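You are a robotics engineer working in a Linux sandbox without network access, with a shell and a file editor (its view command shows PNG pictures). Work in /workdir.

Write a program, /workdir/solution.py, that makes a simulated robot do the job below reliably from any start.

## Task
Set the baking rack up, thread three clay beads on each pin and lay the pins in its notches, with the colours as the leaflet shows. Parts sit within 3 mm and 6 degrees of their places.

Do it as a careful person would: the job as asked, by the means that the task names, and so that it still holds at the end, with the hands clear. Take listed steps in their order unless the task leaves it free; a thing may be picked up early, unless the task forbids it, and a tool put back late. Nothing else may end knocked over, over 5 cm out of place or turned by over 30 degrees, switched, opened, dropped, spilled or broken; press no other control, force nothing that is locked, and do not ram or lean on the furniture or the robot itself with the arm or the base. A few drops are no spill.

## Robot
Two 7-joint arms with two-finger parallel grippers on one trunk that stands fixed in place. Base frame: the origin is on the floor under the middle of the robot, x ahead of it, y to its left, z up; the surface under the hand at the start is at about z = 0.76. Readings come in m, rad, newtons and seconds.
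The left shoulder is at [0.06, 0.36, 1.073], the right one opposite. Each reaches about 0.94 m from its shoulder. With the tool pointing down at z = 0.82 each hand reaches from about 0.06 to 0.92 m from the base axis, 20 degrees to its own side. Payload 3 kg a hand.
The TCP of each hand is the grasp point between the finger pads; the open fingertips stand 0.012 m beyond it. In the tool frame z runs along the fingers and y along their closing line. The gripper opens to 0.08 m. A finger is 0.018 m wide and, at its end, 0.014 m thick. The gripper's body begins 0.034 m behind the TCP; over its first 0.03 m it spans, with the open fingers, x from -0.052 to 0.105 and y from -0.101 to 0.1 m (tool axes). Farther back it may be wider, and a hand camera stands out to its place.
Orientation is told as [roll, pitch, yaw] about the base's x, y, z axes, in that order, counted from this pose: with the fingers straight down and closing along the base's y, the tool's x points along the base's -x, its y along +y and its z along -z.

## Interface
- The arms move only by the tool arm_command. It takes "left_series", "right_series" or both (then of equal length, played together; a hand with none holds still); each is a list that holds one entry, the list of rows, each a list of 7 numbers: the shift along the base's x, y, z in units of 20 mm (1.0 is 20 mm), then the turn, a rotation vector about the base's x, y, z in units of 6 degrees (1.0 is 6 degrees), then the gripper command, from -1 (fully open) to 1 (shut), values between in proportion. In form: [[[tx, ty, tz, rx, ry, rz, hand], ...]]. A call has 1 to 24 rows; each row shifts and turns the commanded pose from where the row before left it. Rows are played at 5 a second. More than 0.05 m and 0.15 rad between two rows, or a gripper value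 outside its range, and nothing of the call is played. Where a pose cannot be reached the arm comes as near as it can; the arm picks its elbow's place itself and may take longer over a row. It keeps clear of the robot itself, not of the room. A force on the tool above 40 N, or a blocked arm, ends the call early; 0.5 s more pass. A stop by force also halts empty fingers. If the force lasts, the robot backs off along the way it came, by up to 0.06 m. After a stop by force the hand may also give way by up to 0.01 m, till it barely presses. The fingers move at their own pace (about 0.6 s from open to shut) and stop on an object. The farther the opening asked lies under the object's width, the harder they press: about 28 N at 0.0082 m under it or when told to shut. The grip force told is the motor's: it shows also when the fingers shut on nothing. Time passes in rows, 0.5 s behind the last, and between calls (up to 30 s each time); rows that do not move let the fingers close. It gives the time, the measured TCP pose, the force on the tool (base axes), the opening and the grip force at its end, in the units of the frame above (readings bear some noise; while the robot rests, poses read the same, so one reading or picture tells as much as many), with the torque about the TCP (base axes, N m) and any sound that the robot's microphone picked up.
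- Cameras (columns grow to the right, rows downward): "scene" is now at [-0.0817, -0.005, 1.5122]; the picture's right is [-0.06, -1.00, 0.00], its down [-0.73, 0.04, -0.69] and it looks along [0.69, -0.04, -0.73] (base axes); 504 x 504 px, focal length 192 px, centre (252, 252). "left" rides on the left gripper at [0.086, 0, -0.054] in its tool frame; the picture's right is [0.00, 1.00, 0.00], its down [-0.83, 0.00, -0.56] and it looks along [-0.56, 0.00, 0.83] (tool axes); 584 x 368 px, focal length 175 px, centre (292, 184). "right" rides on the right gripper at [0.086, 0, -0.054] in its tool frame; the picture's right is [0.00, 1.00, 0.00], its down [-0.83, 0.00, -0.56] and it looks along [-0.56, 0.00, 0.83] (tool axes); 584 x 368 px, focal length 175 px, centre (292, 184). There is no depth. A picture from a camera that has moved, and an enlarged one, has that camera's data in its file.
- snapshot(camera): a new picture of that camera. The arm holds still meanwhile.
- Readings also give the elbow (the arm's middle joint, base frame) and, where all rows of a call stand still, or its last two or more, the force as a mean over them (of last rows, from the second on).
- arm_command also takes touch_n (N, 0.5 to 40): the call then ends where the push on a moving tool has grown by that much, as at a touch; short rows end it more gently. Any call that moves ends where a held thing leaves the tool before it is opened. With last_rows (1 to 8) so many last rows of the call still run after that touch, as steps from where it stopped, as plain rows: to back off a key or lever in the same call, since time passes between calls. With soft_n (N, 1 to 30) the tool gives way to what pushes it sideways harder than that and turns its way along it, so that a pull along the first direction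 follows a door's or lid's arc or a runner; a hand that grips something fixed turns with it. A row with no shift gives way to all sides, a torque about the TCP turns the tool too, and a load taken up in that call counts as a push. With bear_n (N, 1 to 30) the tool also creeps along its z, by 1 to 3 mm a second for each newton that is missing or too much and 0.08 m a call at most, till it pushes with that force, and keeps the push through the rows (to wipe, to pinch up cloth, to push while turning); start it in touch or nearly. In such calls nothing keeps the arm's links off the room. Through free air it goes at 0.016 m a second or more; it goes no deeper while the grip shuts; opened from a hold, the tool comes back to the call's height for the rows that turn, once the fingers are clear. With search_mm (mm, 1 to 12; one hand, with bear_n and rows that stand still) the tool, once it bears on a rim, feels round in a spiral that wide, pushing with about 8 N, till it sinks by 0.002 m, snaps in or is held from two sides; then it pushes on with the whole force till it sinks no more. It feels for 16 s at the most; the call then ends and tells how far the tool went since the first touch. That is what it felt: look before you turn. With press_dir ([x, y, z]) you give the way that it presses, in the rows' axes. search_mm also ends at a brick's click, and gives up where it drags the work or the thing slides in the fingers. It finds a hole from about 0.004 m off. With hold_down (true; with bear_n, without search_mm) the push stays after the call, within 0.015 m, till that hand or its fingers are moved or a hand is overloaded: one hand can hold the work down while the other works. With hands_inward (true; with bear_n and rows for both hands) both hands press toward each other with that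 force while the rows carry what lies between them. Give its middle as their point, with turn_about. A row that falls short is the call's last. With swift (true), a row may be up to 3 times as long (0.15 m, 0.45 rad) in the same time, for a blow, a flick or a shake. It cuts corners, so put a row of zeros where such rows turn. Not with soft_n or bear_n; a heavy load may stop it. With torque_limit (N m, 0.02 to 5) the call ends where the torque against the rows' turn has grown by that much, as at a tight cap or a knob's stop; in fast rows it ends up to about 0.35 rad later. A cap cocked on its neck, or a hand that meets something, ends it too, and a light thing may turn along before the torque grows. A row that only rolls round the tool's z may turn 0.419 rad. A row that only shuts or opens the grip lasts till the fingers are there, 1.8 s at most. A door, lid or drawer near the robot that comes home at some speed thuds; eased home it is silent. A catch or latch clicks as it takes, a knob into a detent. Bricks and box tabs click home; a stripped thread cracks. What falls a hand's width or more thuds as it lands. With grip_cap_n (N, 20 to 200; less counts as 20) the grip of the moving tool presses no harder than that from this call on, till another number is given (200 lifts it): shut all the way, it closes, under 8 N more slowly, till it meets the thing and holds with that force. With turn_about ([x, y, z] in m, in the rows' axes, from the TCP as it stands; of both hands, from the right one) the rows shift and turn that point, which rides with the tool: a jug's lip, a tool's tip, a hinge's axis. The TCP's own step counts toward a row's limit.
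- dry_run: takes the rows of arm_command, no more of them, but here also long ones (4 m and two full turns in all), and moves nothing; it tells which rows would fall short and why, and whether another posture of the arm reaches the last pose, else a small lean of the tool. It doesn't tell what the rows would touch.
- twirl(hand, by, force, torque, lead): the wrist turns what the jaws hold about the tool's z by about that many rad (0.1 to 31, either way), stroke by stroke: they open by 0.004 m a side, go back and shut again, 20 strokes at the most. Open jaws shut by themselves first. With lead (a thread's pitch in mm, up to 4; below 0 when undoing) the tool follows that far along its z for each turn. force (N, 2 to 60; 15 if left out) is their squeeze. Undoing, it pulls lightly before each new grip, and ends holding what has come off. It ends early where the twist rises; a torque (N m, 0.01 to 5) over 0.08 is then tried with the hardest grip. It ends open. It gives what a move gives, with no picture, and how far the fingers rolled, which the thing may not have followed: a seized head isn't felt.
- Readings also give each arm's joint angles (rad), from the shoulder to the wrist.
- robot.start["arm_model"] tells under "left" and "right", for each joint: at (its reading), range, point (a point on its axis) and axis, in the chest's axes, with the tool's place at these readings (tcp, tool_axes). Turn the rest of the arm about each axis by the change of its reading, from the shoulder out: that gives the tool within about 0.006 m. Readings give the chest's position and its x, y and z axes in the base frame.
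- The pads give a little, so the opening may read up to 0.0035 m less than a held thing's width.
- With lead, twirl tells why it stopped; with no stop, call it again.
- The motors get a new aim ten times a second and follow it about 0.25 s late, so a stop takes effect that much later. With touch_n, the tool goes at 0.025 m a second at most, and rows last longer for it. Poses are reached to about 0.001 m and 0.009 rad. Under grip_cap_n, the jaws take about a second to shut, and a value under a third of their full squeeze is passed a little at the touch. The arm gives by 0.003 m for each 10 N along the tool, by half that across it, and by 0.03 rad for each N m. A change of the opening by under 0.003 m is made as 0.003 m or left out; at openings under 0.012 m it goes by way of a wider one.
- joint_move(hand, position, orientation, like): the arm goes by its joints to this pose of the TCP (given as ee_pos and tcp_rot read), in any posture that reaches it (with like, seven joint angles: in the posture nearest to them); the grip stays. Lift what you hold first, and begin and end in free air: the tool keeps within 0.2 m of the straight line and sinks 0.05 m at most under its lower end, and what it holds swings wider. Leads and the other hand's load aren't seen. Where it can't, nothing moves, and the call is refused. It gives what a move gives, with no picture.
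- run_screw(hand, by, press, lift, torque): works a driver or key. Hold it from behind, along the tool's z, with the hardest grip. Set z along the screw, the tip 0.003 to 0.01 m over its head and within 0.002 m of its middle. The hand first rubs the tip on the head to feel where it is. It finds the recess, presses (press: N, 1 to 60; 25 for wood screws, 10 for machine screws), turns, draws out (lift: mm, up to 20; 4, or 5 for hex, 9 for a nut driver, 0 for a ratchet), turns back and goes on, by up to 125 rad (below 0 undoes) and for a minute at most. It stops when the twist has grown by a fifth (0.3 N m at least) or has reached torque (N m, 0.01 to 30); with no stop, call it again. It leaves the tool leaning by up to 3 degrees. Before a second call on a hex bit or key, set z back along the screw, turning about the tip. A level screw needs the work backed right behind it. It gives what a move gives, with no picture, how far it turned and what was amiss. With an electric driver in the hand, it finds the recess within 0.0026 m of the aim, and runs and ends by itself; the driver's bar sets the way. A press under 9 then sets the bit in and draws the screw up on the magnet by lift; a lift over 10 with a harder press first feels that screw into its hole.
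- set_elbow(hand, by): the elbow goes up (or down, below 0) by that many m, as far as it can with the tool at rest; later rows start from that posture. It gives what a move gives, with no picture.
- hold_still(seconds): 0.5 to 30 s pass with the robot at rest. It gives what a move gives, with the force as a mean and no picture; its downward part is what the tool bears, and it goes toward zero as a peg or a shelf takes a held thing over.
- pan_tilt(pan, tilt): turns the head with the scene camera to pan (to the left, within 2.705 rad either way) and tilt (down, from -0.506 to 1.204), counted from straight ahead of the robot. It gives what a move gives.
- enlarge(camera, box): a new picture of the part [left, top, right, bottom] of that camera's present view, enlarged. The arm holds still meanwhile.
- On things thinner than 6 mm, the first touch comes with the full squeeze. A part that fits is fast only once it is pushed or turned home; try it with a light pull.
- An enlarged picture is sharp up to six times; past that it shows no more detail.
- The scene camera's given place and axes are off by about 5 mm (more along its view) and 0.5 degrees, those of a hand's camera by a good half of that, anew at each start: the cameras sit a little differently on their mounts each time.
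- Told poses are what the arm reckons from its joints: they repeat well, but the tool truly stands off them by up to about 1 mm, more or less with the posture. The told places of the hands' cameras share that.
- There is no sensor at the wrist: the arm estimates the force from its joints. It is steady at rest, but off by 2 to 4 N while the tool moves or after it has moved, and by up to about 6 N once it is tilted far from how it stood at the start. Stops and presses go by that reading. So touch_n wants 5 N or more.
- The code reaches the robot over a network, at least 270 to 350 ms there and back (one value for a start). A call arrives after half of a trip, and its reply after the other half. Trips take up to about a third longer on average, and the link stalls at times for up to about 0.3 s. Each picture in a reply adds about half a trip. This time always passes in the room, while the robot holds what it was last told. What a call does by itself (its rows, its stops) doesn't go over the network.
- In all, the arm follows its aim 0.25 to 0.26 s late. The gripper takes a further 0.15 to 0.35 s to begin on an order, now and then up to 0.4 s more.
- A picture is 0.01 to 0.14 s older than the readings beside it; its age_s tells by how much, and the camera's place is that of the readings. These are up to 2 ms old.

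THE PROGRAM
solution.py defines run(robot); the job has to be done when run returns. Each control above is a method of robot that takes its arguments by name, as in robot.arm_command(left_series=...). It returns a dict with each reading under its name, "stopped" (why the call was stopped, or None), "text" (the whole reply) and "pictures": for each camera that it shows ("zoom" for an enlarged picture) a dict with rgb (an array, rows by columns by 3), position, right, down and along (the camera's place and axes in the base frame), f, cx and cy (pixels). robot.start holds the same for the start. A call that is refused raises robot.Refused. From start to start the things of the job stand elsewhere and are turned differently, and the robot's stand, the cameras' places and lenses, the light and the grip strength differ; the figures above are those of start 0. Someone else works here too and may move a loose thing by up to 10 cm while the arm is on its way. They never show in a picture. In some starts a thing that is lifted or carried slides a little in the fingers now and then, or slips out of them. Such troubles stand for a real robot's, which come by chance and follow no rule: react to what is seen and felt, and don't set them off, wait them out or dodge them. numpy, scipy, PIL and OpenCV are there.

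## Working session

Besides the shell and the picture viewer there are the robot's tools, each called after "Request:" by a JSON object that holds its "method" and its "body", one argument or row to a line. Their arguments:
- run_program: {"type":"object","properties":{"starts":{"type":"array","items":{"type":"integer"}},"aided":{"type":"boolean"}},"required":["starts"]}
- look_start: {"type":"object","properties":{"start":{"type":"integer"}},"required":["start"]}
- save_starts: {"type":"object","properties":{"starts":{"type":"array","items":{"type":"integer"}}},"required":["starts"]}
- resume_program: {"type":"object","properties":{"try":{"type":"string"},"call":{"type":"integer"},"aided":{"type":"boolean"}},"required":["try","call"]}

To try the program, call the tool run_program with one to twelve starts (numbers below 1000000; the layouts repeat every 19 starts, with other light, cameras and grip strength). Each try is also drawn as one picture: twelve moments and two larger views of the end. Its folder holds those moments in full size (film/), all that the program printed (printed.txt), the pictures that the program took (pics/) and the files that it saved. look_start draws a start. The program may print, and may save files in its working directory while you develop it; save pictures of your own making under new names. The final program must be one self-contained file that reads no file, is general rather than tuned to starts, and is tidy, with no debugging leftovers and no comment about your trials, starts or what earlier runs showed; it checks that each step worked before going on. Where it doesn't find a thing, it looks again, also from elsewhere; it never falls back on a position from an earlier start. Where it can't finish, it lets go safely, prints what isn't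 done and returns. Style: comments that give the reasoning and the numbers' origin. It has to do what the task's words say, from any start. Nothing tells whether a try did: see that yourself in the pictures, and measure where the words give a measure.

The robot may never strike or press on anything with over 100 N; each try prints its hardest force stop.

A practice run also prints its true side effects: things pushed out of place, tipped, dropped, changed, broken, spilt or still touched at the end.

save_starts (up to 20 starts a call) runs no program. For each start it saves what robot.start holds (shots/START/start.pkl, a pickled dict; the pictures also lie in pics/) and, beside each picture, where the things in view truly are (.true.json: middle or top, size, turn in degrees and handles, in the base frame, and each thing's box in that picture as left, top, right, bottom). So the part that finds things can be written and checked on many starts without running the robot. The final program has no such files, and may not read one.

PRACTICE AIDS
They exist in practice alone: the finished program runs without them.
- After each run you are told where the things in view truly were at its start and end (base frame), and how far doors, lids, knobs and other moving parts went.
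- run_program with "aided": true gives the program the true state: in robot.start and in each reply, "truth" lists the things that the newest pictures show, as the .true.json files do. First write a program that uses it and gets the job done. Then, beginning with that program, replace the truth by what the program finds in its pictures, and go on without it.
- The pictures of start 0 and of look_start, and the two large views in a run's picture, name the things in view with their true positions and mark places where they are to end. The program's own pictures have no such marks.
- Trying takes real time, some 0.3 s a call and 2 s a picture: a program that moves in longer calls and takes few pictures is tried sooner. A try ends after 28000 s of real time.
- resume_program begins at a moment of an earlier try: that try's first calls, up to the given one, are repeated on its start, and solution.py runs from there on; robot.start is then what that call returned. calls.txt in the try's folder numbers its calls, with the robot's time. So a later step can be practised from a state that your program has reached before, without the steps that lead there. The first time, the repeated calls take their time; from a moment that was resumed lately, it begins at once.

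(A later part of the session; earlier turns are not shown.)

```bash
cd /workdir && sed -n 271,540p src/h_job.py; cat src/0_dbg.py rec.py ed.py
```

```text
        def slip_on(_):
            nonlocal held, axis
            self.measure_pin(pin)
            held, axis = self.bead_in_hand(bead, held, axis)
            tilt = grasp.upright + wrap(-np.arctan2(axis[0], axis[2]) - grasp.upright, np.pi)
            goal = best(self.threadings(arm, pin, held, tilt))
            if goal is None:
                raise Trouble(f"the hand cannot hold {bead.name} over its pin")
            self.travel(arm, goal.moved(36 * MM * UP))
            arm.settle(goal.moved(22 * MM * UP))
            touched = arm.feel(goal)
            dbg('  thread tilt', round(tilt / DEG), 'touched', touched, ((arm.p - goal.p) / MM).round(1), arm.force)
            # From 9 mm on, the tip is through the hole's funnel.
            if arm.p[2] - goal.p[2] > 8 * MM:
                raise Trouble(f"{bead.name} does not go onto its pin")

        self.deliver(slip_on)
        self.let_go(34 * MM)

    def is_threaded(self, bead):
        middle, axis, _ = self.pins[bead.pin]
        place = middle + STACKED[bead.place] * axis
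        along_block = self.board.yaw + np.pi / 2
        for attempt in range(3):
            self.view(place, 0.17, (45, 35), step=15 * DEG, unlike=[along_block] + [self.active.pose.yaw] * attempt)
            view = self.look(place, 20 * MM)
            found = fit_bead(view, bead.colour, [(place, axis)], np.diag([2, 2, 1.5]) * MM, 3 * DEG)
            if found and np.linalg.norm(found[0] - place) < 5 * MM and has_colour(view, found[0], bead.colour, self.colours):
                bead.threaded = True
                self.enter_pin(bead.pin, Skewer(middle, axis, STACKED[:bead.place + 1]))
                return True
        return False

    def shift_bead(self, bead, centre, axis):
        """Move a bead from a cramped place to a free spot on the mat."""
        grasp = best(self.grasps(bead, centre, axis, any_way=True))
        if grasp is None:
            raise Trouble(f"no hand can get at {bead.name}")
        dbg('shift', bead.name, grasp.arm.name, round(grasp.pose.tilt / DEG), grasp.opening)
        arm, tilt = grasp.arm, grasp.pose.tilt
        held, _ = self.pick_bead(bead, grasp, centre, axis)
        things = np.concatenate(list(self.room.things.values()))
        spots = self.board.at(sheet(vec(0.1, -0.04, MAT + BEAD_LENGTH / 2), vec(0.15, 0, 0), vec(0, 0.1, 0), 20 * MM))
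        spots = [spot for spot in spots.reshape(-1, 3) if not within(BASE, self.base.local(spot), 45 * MM)
                 and np.linalg.norm((things[:, :3] - spot)[:, :2], axis=1).min() > 45 * MM]
        spots.sort(key=lambda spot: np.linalg.norm(spot - self.board.origin))
        poses = (holding(held, spot, yaw, tilt) for spot in spots for yaw in self.yaws(arm, spot, 45 * DEG, self.board.yaw))
        pose = best((self.room.rate(arm, pose.moved(3 * MM * UP), 34 * MM), pose) for pose in poses)
        if pose is None:
            raise Trouble(f"there is no free spot for {bead.name}")
        self.travel(arm, pose.moved(30 * MM * UP))
        arm.feel(pose.moved(-1 * MM * UP), step=3 * MM)
        self.enter_bead(bead, arm.p + arm.R @ held)
        self.let_go(34 * MM)

    def free_bead(self, bead):
        """Move a bead while it can be reached, if the rack and the threaded pins would shut it in."""
        if bead.centre is None:
            return True
        now = dict(self.room.things)
        for side, seat in enumerate(SIDE_SEATS):
            self.room.things["side", side] = side_balls(Plate(self.base.at(seat), self.base.R))
        for pin in range(bead.pin + 1):
            self.room.things["pin", pin] = skewer_balls(self.pins[pin]._replace(beads=STACKED))
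        later = best(self.grasps(bead, bead.centre, UP), least=1.2)
        self.room.things = now
        if later or not best(self.grasps(bead, bead.centre, UP)):
            return True
        self.shift_bead(bead, *self.find_bead(bead))

    # --- Pins --------------------------------------------------------------

    def in_notches(self, pin, shift=0.0):
        return self.base.at(shift, NOTCHES[pin], NOTCH_HEIGHT)

    def plan_pin(self, pin):
        """The arm, and its poses for taking a pin by its tip and for laying it."""
        opening, name = 18 * MM, ("pin", pin)
        middle, axis, _ = self.pins[pin]
        # The grasp point is so near the tip that the fingers stay outside the rack.
        reach = PIN_LENGTH / 2 - 5.5 * MM
        point, goal = middle + reach * axis, self.in_notches(pin, reach + 0.5 * MM)
        rack = [name, ("side", 0)]

        def options():
            for tilt, arm in itertools.product(vec(45, 35, 55) * DEG, self.by_preference()):
                puts = (Pose(goal, yaw, tilt) for yaw in self.yaws(arm, goal, 2 * np.pi, self.base.yaw))
                put = best((self.room.rate(arm, pose, opening, rack), pose) for pose in puts)
                ways = (15 * DEG, self.board.yaw) if axis[2] > 0.99 else (2 * np.pi, heading(axis))
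                for yaw in self.yaws(arm, point, *ways) if put else ():
                    take = Pose(point, yaw, tilt - np.arctan2(axis[2], axis @ level(yaw)))
                    yield both(*(self.room.rate(arm, pose, opening, rack) for pose in (take, put))), (arm, take, put)

        choice = best(options())
        if choice is None:
            raise Trouble(f"no hand can carry the {PIN_NAMES[pin]} pin to the rack")
        choice[0].opening = opening
        return choice

    def pin_in_hand(self, pin, held):
        """Measure a held pin anew, since it may have slid out a little or sagged; all in tool axes."""
        arm = self.active
        view = self.look(arm.p + skewer_balls(held)[:, :3] @ arm.R.T, 15 * MM)
        guesses = [Skewer(arm.p + R @ (held.middle - out * held.axis), R @ held.axis, held.beads)
                   for R in (arm.R @ turn(vec(0, sag, 0)) for sag in vec(0, -7, -14, 7) * DEG)
                   for out in vec(0, 5, 10) * MM]
        seen = fit_skewer(view, self.colours[pin], guesses, vec(3 * MM, 1.5 * MM, 3 * MM, 1.5 * DEG, 4 * DEG, 0.5 * MM))
        if seen is None:
            raise Trouble(f"the {PIN_NAMES[pin]} pin is not to be seen in the hand")
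        dbg('  pin in hand', ((arm.R.T @ (seen.middle - arm.p) - held.middle) / MM).round(1), ((arm.R.T @ seen.axis - held.axis) / DEG).round(1))
        return Skewer(arm.R.T @ (seen.middle - arm.p), arm.R.T @ seen.axis, seen.beads)

    def stand_pin(self, pin, held):
        """Put a held pin into its hole in the block."""
        arm, hole = self.active, self.board.at(PIN_FEET[pin])

        def pose(yaw, foot):
            return holding(held.middle - PIN_LENGTH / 2 * held.axis, foot, yaw, -np.arctan2(-held.axis[0], -held.axis[2]))

        yaw = best((self.room.rate(arm, pose(yaw, hole), 18 * MM, [("pin", pin)]), (yaw,))
                   for yaw in self.yaws(arm, hole, 15 * DEG, self.board.yaw))
        if yaw is None:
            raise Trouble(f"the hand cannot stand the {PIN_NAMES[pin]} pin in the block")
        yaw, = yaw
        self.travel(arm, pose(yaw, hole + 45 * MM * UP))
        held = self.pin_in_hand(pin, held)
        depth = PIN_BLOCK[2] - PIN_FEET[pin, 2]
        # The pointed foot finds the hole from 1.6 mm off, so these tries cover 4 mm all round.
        for aside in [np.zeros(3)] + [2.5 * MM * level(k * 60 * DEG) for k in range(6)]:
            arm.settle(pose(yaw, hole + aside + (depth + 6 * MM) * UP))
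            arm.feel(pose(yaw, hole + aside))
            dbg('  stand', ((arm.p - pose(yaw, hole).p) / MM).round(1))
            if arm.p[2] < pose(yaw, hole).p[2] + depth / 2:
                return self.enter_pin(pin, Skewer(hole + PIN_LENGTH / 2 * UP, UP, STACKED[:len(held.beads)]))
            arm.move(arm.pose.moved(6 * MM * UP), step=3 * MM)
        raise Trouble(f"the {PIN_NAMES[pin]} pin does not go into its hole")

    def carry_pin(self, pin):
        """Take a threaded pin by its tip, turn it level and lay it in its notches."""
        arm, take, put = self.plan_pin(pin)
        dbg('pin', pin, arm.name, round(take.tilt / DEG))
        base, (middle, axis, beads) = self.base, self.pins[pin]
        self.travel(arm, take.moved(35 * MM * UP))
        self.take(arm, take, 2 * MM, 7 * MM)
        held = Skewer(arm.R.T @ (middle - arm.p), arm.R.T @ axis, beads)
        self.lifted.add(pin)

        def lay_it(_):
            nonlocal held
            self.hover(base, put, 35 * MM)
            held = self.pin_in_hand(pin, held)
            axis = arm.R @ held.axis
            yaw, tilt = arm.pose.yaw + wrap(self.base.yaw - heading(axis)), arm.pose.tilt + np.arcsin(axis[2])

            def pose(shift, rise):
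                return holding(held.middle, self.in_notches(pin, shift) + rise * UP, yaw, tilt)

            # It goes down 3 mm to the right, where collar and beads have equal room, and slides home at the bottom.
            arm.settle(pose(3 * MM, 22 * MM))
            touched = arm.feel(pose(3 * MM, 1.5 * MM))
            if arm.p[2] > pose(3 * MM, 6 * MM).p[2]:
                raise Trouble(f"the {PIN_NAMES[pin]} pin does not go into its notches")
            arm.resync()
            arm.feel(pose(0.3 * MM, 0.5 * MM), step=1 * MM)
            dbg('  lay touched', touched, (self.base.R.T @ (arm.p - pose(0.3 * MM, 0.5 * MM).p) / MM).round(1), arm.force)

        self.lift(("pin", pin), skewer_balls(self.pins[pin])[:, :3], BEAD_RADIUS, 40 * MM, lambda: self.stand_pin(pin, held))
        self.deliver(lay_it)
        self.enter_pin(pin, Skewer(self.in_notches(pin), self.base.R[:, 0], STACKED))
        self.let_go()

    def measure_laid(self, pin):
        """A pin that lies in its notches with the right beads on it, in the base's frame; or None."""
        # Seen aslant from the front or the back, a pin that rides high stands out as well.
        for slants in (30, 20), (10, 40):
            self.view(self.in_notches(pin), 0.16, slants, self.base.yaw + np.pi / 2, np.pi)
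            if not self.see_base():
                self.find_base()
                continue
            base = self.base
            view = self.look([self.in_notches(pin, way * PIN_LENGTH / 2) for way in (-1, 1)], 15 * MM)
            guesses = [Skewer(base.at(shift, NOTCHES[pin], NOTCH_HEIGHT), base.R[:, 0], STACKED + slide)
                       for shift in vec(0, 4, -4) * MM for slide in vec(0, 3.5, 7) * MM]
            seen = fit_skewer(view, self.colours[pin], guesses, vec(2 * MM, 1.5 * MM, 1 * MM, 1.5 * DEG, 1.5 * DEG, 2 * MM))
            if seen and all(has_colour(view, seen.middle + along * seen.axis, colour, self.colours)
                            for along, colour in zip(seen.beads, self.colours[pin])):
                self.enter_pin(pin, seen)
                seen = Skewer(base.local(seen.middle), seen.axis @ base.R, seen.beads)
                dbg('  laid', pin, ((seen.middle - vec(0, NOTCHES[pin], NOTCH_HEIGHT)) / MM).round(1), (seen.axis[1:] / DEG).round(1), ((seen.middle[0] + seen.beads - BEAD_PLACES) / MM).round(1))
                return seen
        return None

    def slide_beads(self, pin, place, shift):
        """Slide a bead along its pin; it pushes those in its way."""
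        # Between the beads of two pins there are 18 mm, which leaves a finger 2 mm on either side.
        opening, rack = 26 * MM, [("pin", k) for k in range(3)] + [("side", 0), ("side", 1)]
        middle, axis, beads = self.pins[pin]
        centre = middle + beads[place] * axis - BEAD_SAG * UP
        # Toward the middle of the rack the fingers keep farther from the sides.
        point = centre + 7 * MM * UP + (1 - place) * 2 * MM * axis
        poses = ((arm, Pose(point, yaw, tilt * DEG)) for tilt in (0, 10, -10) for arm in self.by_preference()
                 for yaw in self.yaws(arm, centre, np.pi, self.base.yaw))
        choice = best((self.room.rate(arm, pose, opening, rack), (arm, pose)) for arm, pose in poses)
        if choice is None:
            raise Trouble(f"no hand can get at the beads of the {PIN_NAMES[pin]} pin")
        arm, pose = choice
        arm.opening = opening
        self.travel(arm, pose.moved(45 * MM * UP))
        found = fit_bead(self.look(centre, 20 * MM), self.colours[pin, place], [(centre, axis)], np.diag([2, 2, 0.7]) * MM, 2 * DEG)
        dbg('  slide', place, round(shift / MM, 1), arm.name, found and (self.base.R.T @ (found[0] - centre) / MM).round(1))
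        self.take(arm, pose.moved((found[0] - centre) * vec(1, 1, 0)) if found else pose, 17 * MM, 26 * MM)
        start = arm.p
        touched = arm.feel(arm.pose.moved(shift * axis), step=1 * MM, touch=8)
        dbg('  slid', touched, (self.base.R.T @ (arm.p - start) / MM).round(1), arm.force)
        self.let_go()

    def lay(self, pin):
        """Lay a threaded pin in its notches, with its beads where the leaflet draws them."""
        seen = self.measure_laid(pin) if pin in self.lifted else None
        if seen is None:
            self.find_base()
            self.measure_pin(pin)
            return self.carry_pin(pin)
        # The limits leave room within the tolerance for the play in slots and notches.
        off = seen.middle - vec(0, NOTCHES[pin], NOTCH_HEIGHT)
        if abs(off[0]) > 1.8 * MM or np.linalg.norm(off) > TOLERANCE or seen.axis[0] < np.cos(3 * DEG):
            return self.carry_pin(pin)
        # The beads came down against the collar, and the leaflet has them up to 4 mm from there.
        short = BEAD_PLACES - seen.beads - off[0] / 2
        if np.abs(short).max() + abs(off[0]) / 2 < 2.1 * MM:
            self.laid.add(pin)
            return True
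        way = np.sign(short[np.abs(short).argmax()])
        stray = np.flatnonzero(way * short > 0.8 * MM)
        self.slide_beads(pin, stray[0 if way > 0 else -1], short[stray].mean())

    # --- All of it ---------------------------------------------------------

    def insist(self, step, *arguments):
        """Repeat a step until it sees its work done."""
        self.room.mishaps.clear()
        for _ in range(9):
            try:
                self.clear_hand()
                if step(*arguments):
                    return
            except Trouble as trouble:
                self.note(trouble)
        raise Trouble("a step keeps failing")

    def do(self):
        self.calibrate()
        self.find_kit()
        self.read_colours()
        self.survey()
        for bead in self.beads:
            self.insist(self.free_bead, bead)
        for side in range(2):
            self.insist(self.mount_side, side)
        for bead in self.beads:
            self.insist(self.thread, bead)
        for pin in range(3):
            self.insist(self.lay, pin)
        self.park(self.active)


def run(robot):
    Job(robot).do()
import numpy as _np
_np.set_printoptions(suppress=True, linewidth=250)
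_log = []
def dbg(*a):
    _log.append(' '.join(str(x) for x in a))
    if __name__ in ('dev', '__main__') and not _quiet: print(_log[-1])
_quiet = False

import pickle as _pk, traceback as _tb
_job=run
class _Rec:
    def __init__(s,r):
        s._r=r; s.start=r.start; s.Refused=r.Refused; s.log=[]; s._add('start',{},r.start)
    def _add(s,name,kw,rep):
        o={k:v for k,v in rep.items() if k!='pictures'}
        o['pictures']={c:{k:v for k,v in p.items() if k!='rgb'} for c,p in rep.get('pictures',{}).items()}
        s.log.append((name,kw,o))
    def __getattr__(s,n):
        def f(**kw):
            rep=getattr(s._r,n)(**kw); s._add(n,kw,rep)
            if rep.get('stopped') and 'as was asked' not in rep['stopped']: dbg('STOP call',len(s.log)-1,rep['stopped'][:90])
            return rep
        return f
def run(robot):
    r=_Rec(robot)
    try: _job(r)
    except Exception: dbg(_tb.format_exc()); print(_tb.format_exc()[-300:])
    finally: _pk.dump(r.log,open('log.pkl','wb')); open('dbg.txt','w').write('\n'.join(_log)+'\n')
def sub(f,a,b):
    f='src/'+f; s=open(f).read(); assert s.count(a)==1,(f,a,s.count(a)); open(f,'w').write(s.replace(a,b))
def cut(f,a,b,new):
    f='src/'+f; s=open(f).read(); i=s.index(a); j=s.index(b,i) if b else len(s); open(f,'w').write(s[:i]+new+s[j:])
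```

Request:
{"method": "run_program", "body": {
  "starts": [2,5,0,3,6,10,11],
  "aided": true
}}

```text
start 2: the program ran to its end; ended at 621 s after 347 calls; force stops 1, the hardest at 40 N; side effects: none; picture: runs/023_start2/film.png
truly, at the start (base frame, m): notched rack side middle [0.485, 0.615, 0.797], turned -90.0 degrees; notched rack side middle [0.485, 0.575, 0.797], turned -90.0 degrees; bead pin middle [0.42, 0.5, 0.835], turned -90.0 degrees; clay bead middle [0.362, 0.432, 0.779], turned 54.0 degrees; clay bead middle [0.422, 0.273, 0.779], turned 84.0 degrees; clay bead middle [0.306, 0.272, 0.77], turned 167.0 degrees; bead pin middle [0.485, 0.5, 0.835], turned -90.0 degrees; clay bead middle [0.361, 0.309, 0.779], turned 23.0 degrees; clay bead middle [0.5, 0.114, 0.779], turned -38.0 degrees; clay bead middle [0.59, 0.07, 0.779], turned 62.0 degrees; bead pin middle [0.55, 0.5, 0.835], turned -90.0 degrees; clay bead middle [0.544, 0.461, 0.779], turned 144.0 degrees; clay bead middle [0.445, 0.098, 0.779], turned -109.0 degrees; clay bead middle [0.497, 0.065, 0.779], turned 75.0 degrees; bead board middle [0.47, 0.36, 0.775], turned -90.0 degrees; baking rack base middle [0.51, 0.36, 0.776], turned -90.0 degrees
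truly, at the end (base frame, m): notched rack side middle [0.51, 0.399, 0.797], turned -90.0 degrees; notched rack side middle [0.51, 0.322, 0.797], turned -90.0 degrees; bead pin middle [0.42, 0.5, 0.835], turned -90.0 degrees; clay bead middle [0.55, 0.5, 0.813], turned 99.0 degrees; clay bead middle [0.55, 0.5, 0.833], turned 39.0 degrees; clay bead middle [0.55, 0.499, 0.853], turned -146.0 degrees; bead pin middle [0.485, 0.5, 0.835], turned -90.0 degrees; clay bead middle [0.485, 0.501, 0.813], turned -21.0 degrees; clay bead middle [0.484, 0.501, 0.833], turned -100.0 degrees; clay bead middle [0.485, 0.5, 0.853], turned 29.0 degrees; bead pin middle [0.55, 0.5, 0.835], turned -90.0 degrees; clay bead middle [0.544, 0.461, 0.779], turned 144.0 degrees; clay bead middle [0.445, 0.098, 0.779], turned -109.0 degrees; clay bead middle [0.497, 0.065, 0.779], turned 75.0 degrees; baking rack base middle [0.51, 0.36, 0.776], turned -90.0 degrees; bead rack leaflet middle [0.744, 0.379, 0.893], turned -88.0 degrees
Trying again: no hand can get at bead 1 of the near pin.
Trying again: no hand can get at bead 1 of the near pin.
Trying again: no hand can get at bead 1 of the near pin.
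Trying again: no hand can get at bead 1 of the near pin.
Trying again: no hand can get at bead 1 of the near pin.
Trying again: no hand can get at bead 1 of the near pin.
Trying again: no hand can get at bead 1 of the near pin.
Trying again: no hand can get at bead 1 of the near pin.
Trying again: no hand can get at bead 1 of the near pin.
n.py", line 1932, in run
    Job(robot).do()
    ~~~~~~~~~~~~~^^
  File "solution.py", line 1925, in do
    self.insist(self.thread, bead)
    ~~~~~~~~~~~^^^^^^^^^^^^^^^^^^^
  File "solution.py", line 1913, in insist
    raise Trouble("a step keeps failing")
<run_path>.Trouble: a step keeps failing

start 5: the program ran to its end; ended at 641 s after 348 calls; force stops 0; side effects: none; picture: runs/023_start5/film.png
truly, at the start (base frame, m): notched rack side middle [0.435, 0.665, 0.797], turned -90.0 degrees; notched rack side middle [0.435, 0.625, 0.797], turned -90.0 degrees; bead pin middle [0.37, 0.55, 0.835], turned -90.0 degrees; clay bead middle [0.494, 0.177, 0.779], turned -9.0 degrees; clay bead middle [0.315, 0.407, 0.779], turned 110.0 degrees; clay bead middle [0.461, 0.593, 0.779], turned -153.0 degrees; bead pin middle [0.435, 0.55, 0.835], turned -90.0 degrees; clay bead middle [0.275, 0.074, 0.77], turned 76.0 degrees; clay bead middle [0.612, 0.16, 0.77], turned 151.0 degrees; clay bead middle [0.354, 0.224, 0.779], turned 23.0 degrees; bead pin middle [0.5, 0.55, 0.835], turned -90.0 degrees; clay bead middle [0.284, 0.449, 0.779], turned 171.0 degrees; clay bead middle [0.503, 0.118, 0.779], turned -32.0 degrees; clay bead middle [0.297, 0.189, 0.779], turned -101.0 degrees; baking rack base middle [0.46, 0.41, 0.776], turned -90.0 degrees; bead board middle [0.42, 0.41, 0.775], turned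 -90.0 degrees
truly, at the end (base frame, m): notched rack side middle [0.46, 0.448, 0.797], turned -90.0 degrees; notched rack side middle [0.46, 0.371, 0.797], turned -90.0 degrees; bead pin middle [0.37, 0.55, 0.835], turned -90.0 degrees; clay bead middle [0.499, 0.549, 0.813], turned -55.0 degrees; clay bead middle [0.499, 0.55, 0.833], turned 155.0 degrees; clay bead middle [0.499, 0.549, 0.853], turned 147.0 degrees; bead pin middle [0.435, 0.55, 0.835], turned -90.0 degrees; clay bead middle [0.434, 0.55, 0.813], turned 67.0 degrees; clay bead middle [0.435, 0.549, 0.833], turned -172.0 degrees; clay bead middle [0.435, 0.549, 0.853], turned -98.0 degrees; bead pin middle [0.5, 0.55, 0.835], turned -90.0 degrees; clay bead middle [0.312, 0.389, 0.779], turned 173.0 degrees; clay bead middle [0.503, 0.118, 0.779], turned -32.0 degrees; clay bead middle [0.297, 0.189, 0.779], turned -101.0 degrees; bead board middle [0.42, 0.41, 0.775], turned -90.0 degrees; baking rack base middle [0.46, 0.41, 0.776], turned -90.0 degrees
Trying again: the left hand's fingers are empty.
Trying again: no hand can look there.
Trying again: no hand can look there.
Trying again: no hand can look there.
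Trying again: no hand can look there.
Trying again: no hand can look there.
Trying again: no hand can look there.
Trying again: no hand can look there.
Trying again: no hand can look there.
n.py", line 1932, in run
    Job(robot).do()
    ~~~~~~~~~~~~~^^
  File "solution.py", line 1925, in do
    self.insist(self.thread, bead)
    ~~~~~~~~~~~^^^^^^^^^^^^^^^^^^^
  File "solution.py", line 1913, in insist
    raise Trouble("a step keeps failing")
<run_path>.Trouble: a step keeps failing

start 0: the program ran to its end; ended at 1157 s after 624 calls; force stops 0; side effects: none; picture: runs/023_start0/film.png
truly, at the start (base frame, m): notched rack side middle [0.813, 0.198, 0.797], turned -135.0 degrees; notched rack side middle [0.785, 0.17, 0.797], turned -135.0 degrees; bead pin middle [0.686, 0.163, 0.835], turned -135.0 degrees; clay bead middle [0.407, -0.013, 0.779], turned -52.0 degrees; clay bead middle [0.459, 0.106, 0.77], turned -134.0 degrees; clay bead middle [0.573, 0.172, 0.779], turned -41.0 degrees; bead pin middle [0.732, 0.117, 0.835], turned -135.0 degrees; clay bead middle [0.513, -0.226, 0.779], turned 22.0 degrees; clay bead middle [0.39, -0.24, 0.77], turned -61.0 degrees; clay bead middle [0.43, -0.072, 0.779], turned -17.0 degrees; bead pin middle [0.778, 0.071, 0.835], turned -135.0 degrees; clay bead middle [0.51, 0.148, 0.77], turned -9.0 degrees; clay bead middle [0.598, -0.094, 0.779], turned 1.0 degrees; clay bead middle [0.527, -0.169, 0.779], turned 157.0 degrees; baking rack base middle [0.651, 0.0, 0.776], turned -135.0 degrees; bead board middle [0.622, 0.028, 0.775], turned -135.0 degrees
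truly, at the end (base frame, m): notched rack side middle [0.677, 0.028, 0.797], turned -135.0 degrees; notched rack side middle [0.623, -0.027, 0.797], turned -135.0 degrees; bead pin middle [0.622, 0.029, 0.809], turned 135.0 degrees; clay bead middle [0.693, -0.014, 0.809], turned -45.0 degrees; clay bead middle [0.679, -0.028, 0.809], turned -45.0 degrees; clay bead middle [0.665, -0.042, 0.809], turned 135.0 degrees; bead pin middle [0.649, 0.0, 0.809], turned 135.0 degrees; clay bead middle [0.664, 0.015, 0.809], turned -45.0 degrees; clay bead middle [0.649, 0.0, 0.809], turned -45.0 degrees; clay bead middle [0.635, -0.014, 0.809], turned -45.0 degrees; bead pin middle [0.678, -0.029, 0.809], turned 135.0 degrees; clay bead middle [0.636, 0.043, 0.809], turned 135.0 degrees; clay bead middle [0.622, 0.029, 0.809], turned -45.0 degrees; clay bead middle [0.608, 0.015, 0.809], turned 135.0 degrees; kitchen scale tare button middle [0.445, -0.805, 0.929], slid to -0.0 (shut 0.0, open 0.002)
truly, parts that move: kitchen scale tare button slides from 0 (shut) to 2 (open) mm: -0 at the start, -0 to -0 on the way, -0 at the end
Trying again: bead 2 of the middle pin does not go onto its pin.
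Trying again: bead 3 of the middle pin is no longer as it was.

start 3: the program ran to its end; ended at 1254 s after 645 calls; force stops 0; side effects: none; picture: runs/023_start3/film.png
truly, at the start (base frame, m): notched rack side middle [0.884, 0.198, 0.797], turned -135.0 degrees; notched rack side middle [0.856, 0.17, 0.797], turned -135.0 degrees; bead pin middle [0.757, 0.163, 0.835], turned -135.0 degrees; clay bead middle [0.797, 0.171, 0.779], turned 51.0 degrees; clay bead middle [0.622, 0.05, 0.779], turned 28.0 degrees; clay bead middle [0.359, -0.135, 0.77], turned 168.0 degrees; bead pin middle [0.803, 0.117, 0.835], turned -135.0 degrees; clay bead middle [0.487, -0.237, 0.77], turned -97.0 degrees; clay bead middle [0.405, -0.013, 0.77], turned 55.0 degrees; clay bead middle [0.535, -0.073, 0.779], turned -9.0 degrees; bead pin middle [0.849, 0.071, 0.835], turned -135.0 degrees; clay bead middle [0.71, 0.129, 0.779], turned 24.0 degrees; clay bead middle [0.518, 0.101, 0.77], turned -168.0 degrees; clay bead middle [0.541, 0.036, 0.779], turned -5.0 degrees; baking rack base middle [0.721, 0.0, 0.776], turned -135.0 degrees; bead rack leaflet middle [0.867, -0.204, 0.893], turned -132.0 degrees
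truly, at the end (base frame, m): notched rack side middle [0.749, 0.027, 0.797], turned -135.0 degrees; notched rack side middle [0.695, -0.027, 0.797], turned -135.0 degrees; bead pin middle [0.693, 0.028, 0.809], turned 135.0 degrees; clay bead middle [0.765, -0.014, 0.809], turned 135.0 degrees; clay bead middle [0.75, -0.028, 0.809], turned -46.0 degrees; clay bead middle [0.736, -0.042, 0.809], turned -45.0 degrees; bead pin middle [0.722, 0.0, 0.809], turned 135.0 degrees; clay bead middle [0.736, 0.014, 0.809], turned 135.0 degrees; clay bead middle [0.722, 0.0, 0.809], turned -45.0 degrees; clay bead middle [0.707, -0.014, 0.809], turned -45.0 degrees; bead pin middle [0.75, -0.029, 0.809], turned 135.0 degrees; clay bead middle [0.708, 0.044, 0.809], turned -45.0 degrees; clay bead middle [0.694, 0.029, 0.809], turned -45.0 degrees; clay bead middle [0.679, 0.015, 0.809], turned -46.0 degrees
Trying again: the side does not go into its slot.

start 6: the program ran to its end; ended at 1086 s after 577 calls; force stops 0; side effects: none; picture: runs/023_start6/film.png
truly, at the start (base frame, m): notched rack side middle [0.635, 0.265, 0.797], turned -90.0 degrees; notched rack side middle [0.635, 0.225, 0.797], turned -90.0 degrees; bead pin middle [0.57, 0.15, 0.835], turned -90.0 degrees; clay bead middle [0.476, 0.161, 0.779], turned 31.0 degrees; clay bead middle [0.574, -0.258, 0.779], turned 33.0 degrees; clay bead middle [0.672, -0.231, 0.779], turned 146.0 degrees; bead pin middle [0.635, 0.15, 0.835], turned -90.0 degrees; clay bead middle [0.596, -0.168, 0.779], turned 29.0 degrees; clay bead middle [0.785, -0.236, 0.77], turned 87.0 degrees; clay bead middle [0.57, -0.112, 0.779], turned -110.0 degrees; bead pin middle [0.7, 0.15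, 0.835], turned -90.0 degrees; clay bead middle [0.508, -0.014, 0.779], turned -55.0 degrees; clay bead middle [0.691, -0.326, 0.77], turned -26.0 degrees; clay bead middle [0.484, -0.084, 0.779], turned -111.0 degrees; baking rack base middle [0.66, 0.01, 0.776], turned -90.0 degrees; bead board middle [0.62, 0.01, 0.775], turned -90.0 degrees
truly, at the end (base frame, m): notched rack side middle [0.66, 0.048, 0.797], turned -90.0 degrees; notched rack side middle [0.66, -0.029, 0.797], turned -90.0 degrees; bead pin middle [0.62, 0.01, 0.809], turned 180.0 degrees; clay bead middle [0.7, 0.03, 0.809], turned 180.0 degrees; clay bead middle [0.7, 0.01, 0.809], turned 180.0 degrees; clay bead middle [0.7, -0.01, 0.809], turned 176.0 degrees; bead pin middle [0.66, 0.009, 0.809], turned 180.0 degrees; clay bead middle [0.66, 0.03, 0.809], turned 180.0 degrees; clay bead middle [0.66, 0.009, 0.809], turned 180.0 degrees; clay bead middle [0.66, -0.011, 0.809], turned 0.0 degrees; bead pin middle [0.7, 0.009, 0.809], turned 180.0 degrees; clay bead middle [0.619, 0.03, 0.809], turned 180.0 degrees; clay bead middle [0.62, 0.01, 0.809], turned 180.0 degrees; clay bead middle [0.62, -0.01, 0.809], turned 0.0 degrees

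start 10: the program ran to its end; ended at 865 s after 527 calls; force stops 0; side effects: none; picture: runs/023_start10/film.png
truly, at the start (base frame, m): notched rack side middle [0.585, 0.315, 0.797], turned -90.0 degrees; notched rack side middle [0.585, 0.275, 0.797], turned -90.0 degrees; bead pin middle [0.52, 0.2, 0.835], turned -90.0 degrees; clay bead middle [0.449, -0.071, 0.779], turned 25.0 degrees; clay bead middle [0.616, -0.231, 0.779], turned 174.0 degrees; clay bead middle [0.428, 0.142, 0.779], turned -118.0 degrees; bead pin middle [0.585, 0.2, 0.835], turned -90.0 degrees; clay bead middle [0.425, 0.093, 0.779], turned 162.0 degrees; clay bead middle [0.473, -0.017, 0.779], turned -140.0 degrees; clay bead middle [0.45, -0.293, 0.77], turned 64.0 degrees; bead pin middle [0.65, 0.2, 0.835], turned -90.0 degrees; clay bead middle [0.56, -0.225, 0.779], turned -141.0 degrees; clay bead middle [0.487, 0.115, 0.779], turned 55.0 degrees; clay bead middle [0.733, -0.21, 0.77], turned 90.0 degrees; baking rack base middle [0.61, 0.06, 0.776], turned -90.0 degrees; bead board middle [0.57, 0.06, 0.775], turned -90.0 degrees
truly, at the end (base frame, m): notched rack side middle [0.611, 0.098, 0.797], turned -90.0 degrees; notched rack side middle [0.611, 0.021, 0.797], turned -90.0 degrees; bead pin middle [0.57, 0.06, 0.809], turned 0.0 degrees; clay bead middle [0.651, 0.079, 0.809], turned 180.0 degrees; clay bead middle [0.65, 0.059, 0.809], turned 0.0 degrees; clay bead middle [0.65, 0.039, 0.809], turned 0.0 degrees; bead pin middle [0.611, 0.059, 0.809], turned 0.0 degrees; clay bead middle [0.611, 0.08, 0.809], turned 0.0 degrees; clay bead middle [0.611, 0.06, 0.809], turned 0.0 degrees; clay bead middle [0.611, 0.04, 0.809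], turned 0.0 degrees; bead pin middle [0.65, 0.059, 0.809], turned 180.0 degrees; clay bead middle [0.57, 0.081, 0.809], turned 0.0 degrees; clay bead middle [0.57, 0.061, 0.809], turned 180.0 degrees; clay bead middle [0.57, 0.04, 0.809], turned 180.0 degrees

start 11: the program ran to its end; ended at 954 s after 563 calls; force stops 0; side effects: none; picture: runs/023_start11/film.png
truly, at the start (base frame, m): notched rack side middle [0.813, 0.127, 0.797], turned -135.0 degrees; notched rack side middle [0.785, 0.099, 0.797], turned -135.0 degrees; bead pin middle [0.686, 0.092, 0.835], turned -135.0 degrees; clay bead middle [0.34, -0.169, 0.779], turned 42.0 degrees; clay bead middle [0.713, 0.012, 0.779], turned 113.0 degrees; clay bead middle [0.479, 0.001, 0.779], turned -80.0 degrees; bead pin middle [0.732, 0.046, 0.835], turned -135.0 degrees; clay bead middle [0.437, -0.202, 0.779], turned -152.0 degrees; clay bead middle [0.45, -0.035, 0.779], turned -160.0 degrees; clay bead middle [0.386, -0.076, 0.779], turned 134.0 degrees; bead pin middle [0.778, 0.0, 0.835], turned -135.0 degrees; clay bead middle [0.373, -0.119, 0.779], turned -2.0 degrees; clay bead middle [0.438, -0.259, 0.779], turned -132.0 degrees; clay bead middle [0.54, 0.044, 0.779], turned -20.0 degrees; bead board middle [0.622, -0.042, 0.775], turned -135.0 degrees; baking rack base middle [0.651, -0.071, 0.776], turned -135.0 degrees
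truly, at the end (base frame, m): notched rack side middle [0.678, -0.043, 0.797], turned -135.0 degrees; notched rack side middle [0.623, -0.098, 0.797], turned -135.0 degrees; bead pin middle [0.622, -0.042, 0.809], turned 135.0 degrees; clay bead middle [0.693, -0.085, 0.809], turned -45.0 degrees; clay bead middle [0.679, -0.099, 0.809], turned -45.0 degrees; clay bead middle [0.665, -0.113, 0.809], turned 135.0 degrees; bead pin middle [0.65, -0.071, 0.809], turned 135.0 degrees; clay bead middle [0.664, -0.057, 0.809], turned 135.0 degrees; clay bead middle [0.65, -0.071, 0.809], turned 135.0 degrees; clay bead middle [0.636, -0.085, 0.809], turned 135.0 degrees; bead pin middle [0.678, -0.099, 0.809], turned 135.0 degrees; clay bead middle [0.636, -0.028, 0.809], turned -45.0 degrees; clay bead middle [0.622, -0.042, 0.809], turned 135.0 degrees; clay bead middle [0.608, -0.056, 0.809], turned -45.0 degrees; kitchen scale tare button middle [0.445, -0.876, 0.929], slid to -0.0 (shut 0.0, open 0.002)
truly, parts that move: kitchen scale tare button slides from 0 (shut) to 2 (open) mm: -0 at the start, -0 to -0 on the way, -0 at the end
Trying again: no hand can get at bead 2 of the far pin.
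Trying again: the left hand does not reach its pose.
Trying again: no hand can get at bead 2 of the far pin.
Trying again: no hand can get at bead 2 of the far pin.
Trying again: no hand can get at bead 2 of the far pin.
Trying again: no hand can get at bead 2 of the far pin.
```

```bash
cd /workdir && for s in 2 5 11; do echo == $s; grep -v -E "bead fit|pin fit|side fit|base fit|  in hand|thread tilt|^  File|^    " runs/023_start$s/dbg.txt | cut -c1-200 | head -70; done
```

```text
== 2
  untwist right [-0.5 -0.9 -0.6  2.5 -0.5  1.5  0.5]
   board fit [0.8  0.97 1.  ]
   board fit [0.8  0.99 1.  ]
   leaflet [0.3 0.1 0.2 0.4 0.1 0.4 0.3 0.2 0.5]
  base [ 0.5 -0.1  2.2] 0.0
  side 0 at [ 0.6 -1.3  1. ] [ 0.1 -0.   0.3]
side 0 left 0 [ 38. -32.  20.]
  base [ 1.  -1.2  2.5] -0.1
  insert rim 8.6 [ 0.1  0.2 -1.6] [-1.3 -1.8  5.6]
  base [ 0.  -0.4  2.5] 0.1
  side 0 at [ 1.  -0.5 -0.9] [-0.1  0.9 -0. ]
  base [ 2.3 -0.5  2.3] 0.2
  untwist left [-1.6 -0.8  0.2  2.5  0.1  1.4 -0.1]
  side 1 at [ 0.6 -1.3  0.5] [0.1 0.4 0.1]
side 1 left 0 [-39.   8.  20.]
  base [ 0.5 -1.   2.6] 0.2
  insert rim 7.9 [-0.3 -0.  -1.9] [ 1.1 -1.4  3.1]
  base [-0.5 -0.   2.8] 0.1
  side 1 at [ 1.5 -0.8 -1.9] [ 0.3 -0.4  0.7]
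bead 1 of the far pin left tilt -15 open 0.04
bead 2 of the far pin left tilt 15 open 0.03
STOP call 140 stopped in row 1 (left hand): the force on the tool passed its limit at 40 N (the readings
  untwist left [-1.2 -0.7 -0.1  2.5 -0.   1.4  0. ]
bead 3 of the far pin left tilt 28 open 0.04
  untwist right [-1.1 -0.7 -0.2  2.5 -0.1  1.4  0.1]
  untwist left [-0.9 -0.8 -0.3  2.5 -0.2  1.4  0.2]
bead 1 of the middle pin left tilt 28 open 0.04
  untwist right [-1.3 -0.7  0.   2.5  0.   1.4 -0. ]
bead 2 of the middle pin left tilt 0 open 0.04
  untwist left [-0.3 -1.  -0.7  2.5 -0.6  1.6  0.6]
bead 3 of the middle pin left tilt 0 open 0.04
TROUBLE no hand can get at bead 1 of the near pin 538.2 [-0.096  0.039  0.106]
TROUBLE no hand can get at bead 1 of the near pin 547.0 [-0.081  0.068  0.103]
TROUBLE no hand can get at bead 1 of the near pin 557.5 [-0.101  0.074  0.103]
TROUBLE no hand can get at bead 1 of the near pin 568.0 [-0.082  0.069  0.102]
TROUBLE no hand can get at bead 1 of the near pin 578.6 [-0.101  0.074  0.101]
TROUBLE no hand can get at bead 1 of the near pin 589.1 [-0.083  0.069  0.102]
TROUBLE no hand can get at bead 1 of the near pin 599.6 [-0.101  0.074  0.102]
TROUBLE no hand can get at bead 1 of the near pin 610.1 [-0.084  0.069  0.102]
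TROUBLE no hand can get at bead 1 of the near pin 620.6 [-0.102  0.074  0.102]
Traceback (most recent call last):
<run_path>.Trouble: a step keeps failing

== 5
  untwist right [-0.4 -1.  -0.6  2.5 -0.5  1.5  0.5]
   board fit [0.83 0.94 0.98]
   board fit [0.81 0.97 0.97]
   leaflet [0.4 0.1 0.2 0.4 0.1 0.2 0.3 0.2 0.2]
  untwist left [-0.9 -0.8 -0.3  2.5 -0.2  1.4  0.2]
  untwist right [-1.3 -0.7  0.   2.5  0.   1.4 -0. ]
  base [-0.6  0.3  0.8] 0.1
  side 0 at [ 0.1  1.3 -0.7] [-0.1  0.4 -0. ]
side 0 left 0 [ 38. -32.  20.]
  base [-0.7  0.6 -0.5] -0.2
  insert rim 9.8 [ 0.1  0.3 -0.3] [ 0.3  0.4 -1. ]
  untwist left [-1.5 -0.7  0.2  2.5  0.1  1.4 -0.1]
  base [-0.7  0.3  0.7] -0.1
  side 0 at [ 0.5  0.4 -1.1] [-0.2  0.6 -0.3]
  base [-1.6  0.6  0.5] 0.0
  side 1 at [ 0.   1.3 -0.3] [0.  0.1 0.1]
side 1 left 0 [-38.   8.  20.]
  base [-0.5  0.3  0. ] 0.0
  insert rim 9.6 [ 0.2  0.1 -0.3] [3.3 1.6 3.8]
  base [-0.7  0.2  0.9] -0.0
  side 1 at [ 0.8  0.2 -1.3] [-0.1 -0.2  0.1]
bead 1 of the far pin left tilt 0 open 0.04
bead 2 of the far pin left tilt 28 open 0.03
bead 3 of the far pin left tilt 15 open 0.04
  untwist left [-0.9 -0.8 -0.3  2.5 -0.2  1.4  0.2]
bead 1 of the middle pin left tilt 35 open 0.03
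  untwist right [-1.2 -0.7 -0.1  2.5 -0.   1.4  0. ]
bead 2 of the middle pin left tilt 35 open 0.04
  untwist left [-1.3 -0.7  0.   2.5  0.   1.4 -0. ]
bead 3 of the middle pin left tilt 28 open 0.04
  untwist right [-1.2 -0.7 -0.   2.5 -0.   1.3  0. ]
bead 1 of the near pin left tilt 28 open 0.04
TROUBLE the left hand's fingers are empty 603.8 [-0.04  -0.175  0.003]
TROUBLE no hand can look there 617.7 [-0.046 -0.164  0.108]
TROUBLE no hand can look there 621.1 [-0.039 -0.161  0.108]
TROUBLE no hand can look there 623.8 [-0.039 -0.161  0.108]
TROUBLE no hand can look there 627.2 [-0.046 -0.163  0.108]
TROUBLE no hand can look there 630.1 [-0.046 -0.163  0.108]
TROUBLE no hand can look there 633.7 [-0.039 -0.162  0.108]
TROUBLE no hand can look there 636.4 [-0.039 -0.162  0.108]
TROUBLE no hand can look there 639.9 [-0.046 -0.164  0.108]
Traceback (most recent call last):
<run_path>.Trouble: a step keeps failing

== 11
  untwist right [-0.7 -0.8 -0.4  2.5 -0.3  1.4  0.3]
   board fit [0.8  0.99 1.  ]
   board fit [0.81 0.97 1.  ]
   leaflet [0.2 0.1 0.3 0.4 0.1 0.3 0.4 0.2 0.3]
TROUBLE no hand can get at bead 2 of the far pin 61.1 [-0.095 -0.02   0.107]
  base [-1.8 -0.2  1.6] -0.0
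  side 0 at [-1.5 -0.7 -0.1] [ 0.3  0.3 -0.2]
side 0 left 0 [ 38. -32.  20.]
TROUBLE the left hand does not reach its pose 84.1 [-0.219 -0.058  0.061]
  base [-2.  -1.   1.5] 0.0
  side 0 at [-1.2 -0.5  0.1] [-0.2  0.   0.3]
side 0 left 0 [39. 32. 20.]
  base [-1.4 -1.3  0.4] -0.1
  insert rim 9.6 [ 0.2  0.1 -0.6] [0.4 1.6 6.8]
  base [-2.  -0.8  2.1] -0.0
  side 0 at [ 0.2 -0.4 -2.5] [-0.   0.3 -0.1]
  base [-1.8 -0.5  1.3] -0.0
  side 1 at [-1.6 -0.3 -0.1] [ 0.5 -0.1 -0.4]
side 1 left 0 [-39.   8.  20.]
  base [-1.3 -1.2  0.1] 0.0
  insert rim 10.1 [0.3 0.3 0.4] [2.3 0.3 0.6]
  base [-2.  -1.6  1. ] 0.0
  side 1 at [ 1.1  0.1 -1.3] [ 0.1 -0.1 -0. ]
bead 1 of the far pin left tilt -15 open 0.04
TROUBLE no hand can get at bead 2 of the far pin 255.2 [-0.094 -0.014  0.109]
TROUBLE no hand can get at bead 2 of the far pin 259.5 [-0.096 -0.02   0.109]
  untwist left [-1.2 -0.7 -0.1  2.5 -0.   1.3  0. ]
TROUBLE no hand can get at bead 2 of the far pin 281.6 [-0.095 -0.019  0.107]
TROUBLE no hand can get at bead 2 of the far pin 287.2 [-0.102 -0.053  0.1  ]
bead 2 of the far pin right tilt -15 open 0.03
bead 3 of the far pin right tilt -15 open 0.04
bead 1 of the middle pin right tilt 0 open 0.04
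bead 2 of the middle pin right tilt 0 open 0.04
bead 3 of the middle pin right tilt 0 open 0.04
bead 1 of the near pin left tilt 0 open 0.04
  untwist right [-0.9 -0.8 -0.3  2.5 -0.2  1.4  0.2]
bead 2 of the near pin left tilt 0 open 0.04
  untwist left [-2.9  1.5  2.4  2.4 -0.9  2.1  1. ]
bead 3 of the near pin left tilt 0 open 0.04
  base [-1.7 -0.2  1.1] -0.0
pin 0 left -45
  base [-1.7 -0.3  1. ] -0.1
   skewer fit [9.  3.3 2.6 7.  4.2 3.6 3.2 3.2 3.3 3.1 2.7 2. ] [ 0.8 -0.6  1.3  6.8 40.9 -0.2  0.  -0.2  0.2] [1.  1.  0.7 0.8 1.  1.  0.4 0.7 1.  0.6 0.9]
  pin in hand [-1.5  0.6  0.3] [-1.6 -0.4  1.7]
  lay touched False [0.1 0.3 0.4] [-0.5  1.6  1.8]
  base [-1.  -1.6  0.3] -0.0
   skewer fit [8.8 8.8 4.5 8.  4.  4.4 3.3 7.1 7.4] [ 0.2 -1.5  1.3 -7.6 11.5  0.6 -0.2 -0.1  0.4] [1.  1.  0.8 0.8 0.8 0.9 0.5 0.8 0.9 1.  0.4]
  laid 0 [ 0.2  1.5 -1.3] [ 0.4 -0.7] [-1.4 -2.3 -2.8]
  slide 0 2.3 left [ 0.9  0.  -0.3]
  slid False [ 1.3  0.1 -0.1] [ 1.3  3.7 -0.1]
  base [-1.3 -1.6  0.4] 0.0
   skewer fit [8.6 8.7 8.6 8.1 2.3 3.5 3.1 7.  7.3] [  0.1  -1.    1.4 -12.2   6.7  -0.5  -0.2  -0.1   0.2] [1.  1.  0.7 0.9 0.9 0.9 0.6 0.7 0.9 0.9 0.2]
  laid 0 [ 0.1  1.  -1.4] [ 0.7 -0.4] [ 0.9  0.  -0.6]
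  base [-2.1 -1.3  2. ] 0.0
pin 1 left -55
  base [-1.9 -0.6  1.1] -0.1
   skewer fit [8.2 2.9 3.3 5.9 4.3 3.1 3.4 3.3 3.1 8.4 2.4 2.8] [  0.2  -0.9   8.5   1.5 -66.8   0.2  -0.1   0.1   0. ] [0.7 0.5 0.6 0.9 1.  0.9 0.7 0.8 1.  0.8 0.5]
  pin in hand [-0.6  0.9  1.4] [-1.8 -0.1  2.6]
  lay touched False [ 0.6 -0.3  0.2] [2.4 0.  0.8]
  base [-1.3 -0.3  0.5] -0.1
   skewer fit [6.9 7.1 3.1 6.6 2.2 2.6 2.3 6.6 6.7] [ 0.3  0.9  1.2  3.1  6.7 -2.4 -0.4 -0.  -0.2] [1.  0.5 0.8 0.6 0.9 0.7 0.5 0.6 0.8 0.6 0.1]
  laid 1 [ 0.3 -0.9 -1.2] [-0.2 -0.4] [-1.1 -1.7 -2.8]
  slide 0 2.0 left [0.5 0.4 0.3]
  slid False [ 2.8 -0.   0.2] [1.  2.1 0.1]
  base [-1.4  0.   0.6] -0.0
   skewer fit [6.9 6.9 7.2 6.3 6.  2.5 2.2 5.8 5.7] [ 0.3  0.9  1.2  0.8  3.6 -3.2 -0.6 -0.  -0.2] [0.9 0.5 0.8 0.6 0.9 0.8 0.5 0.6 0.8 0.6 0.2]
  laid 1 [ 0.3 -0.9 -1.2] [-0.  -0.2] [ 1.5  1.  -0.2]
  base [-1.5 -0.   2. ] 0.0
pin 2 left -55
  base [-1.7 -0.6  1.3] -0.0
```

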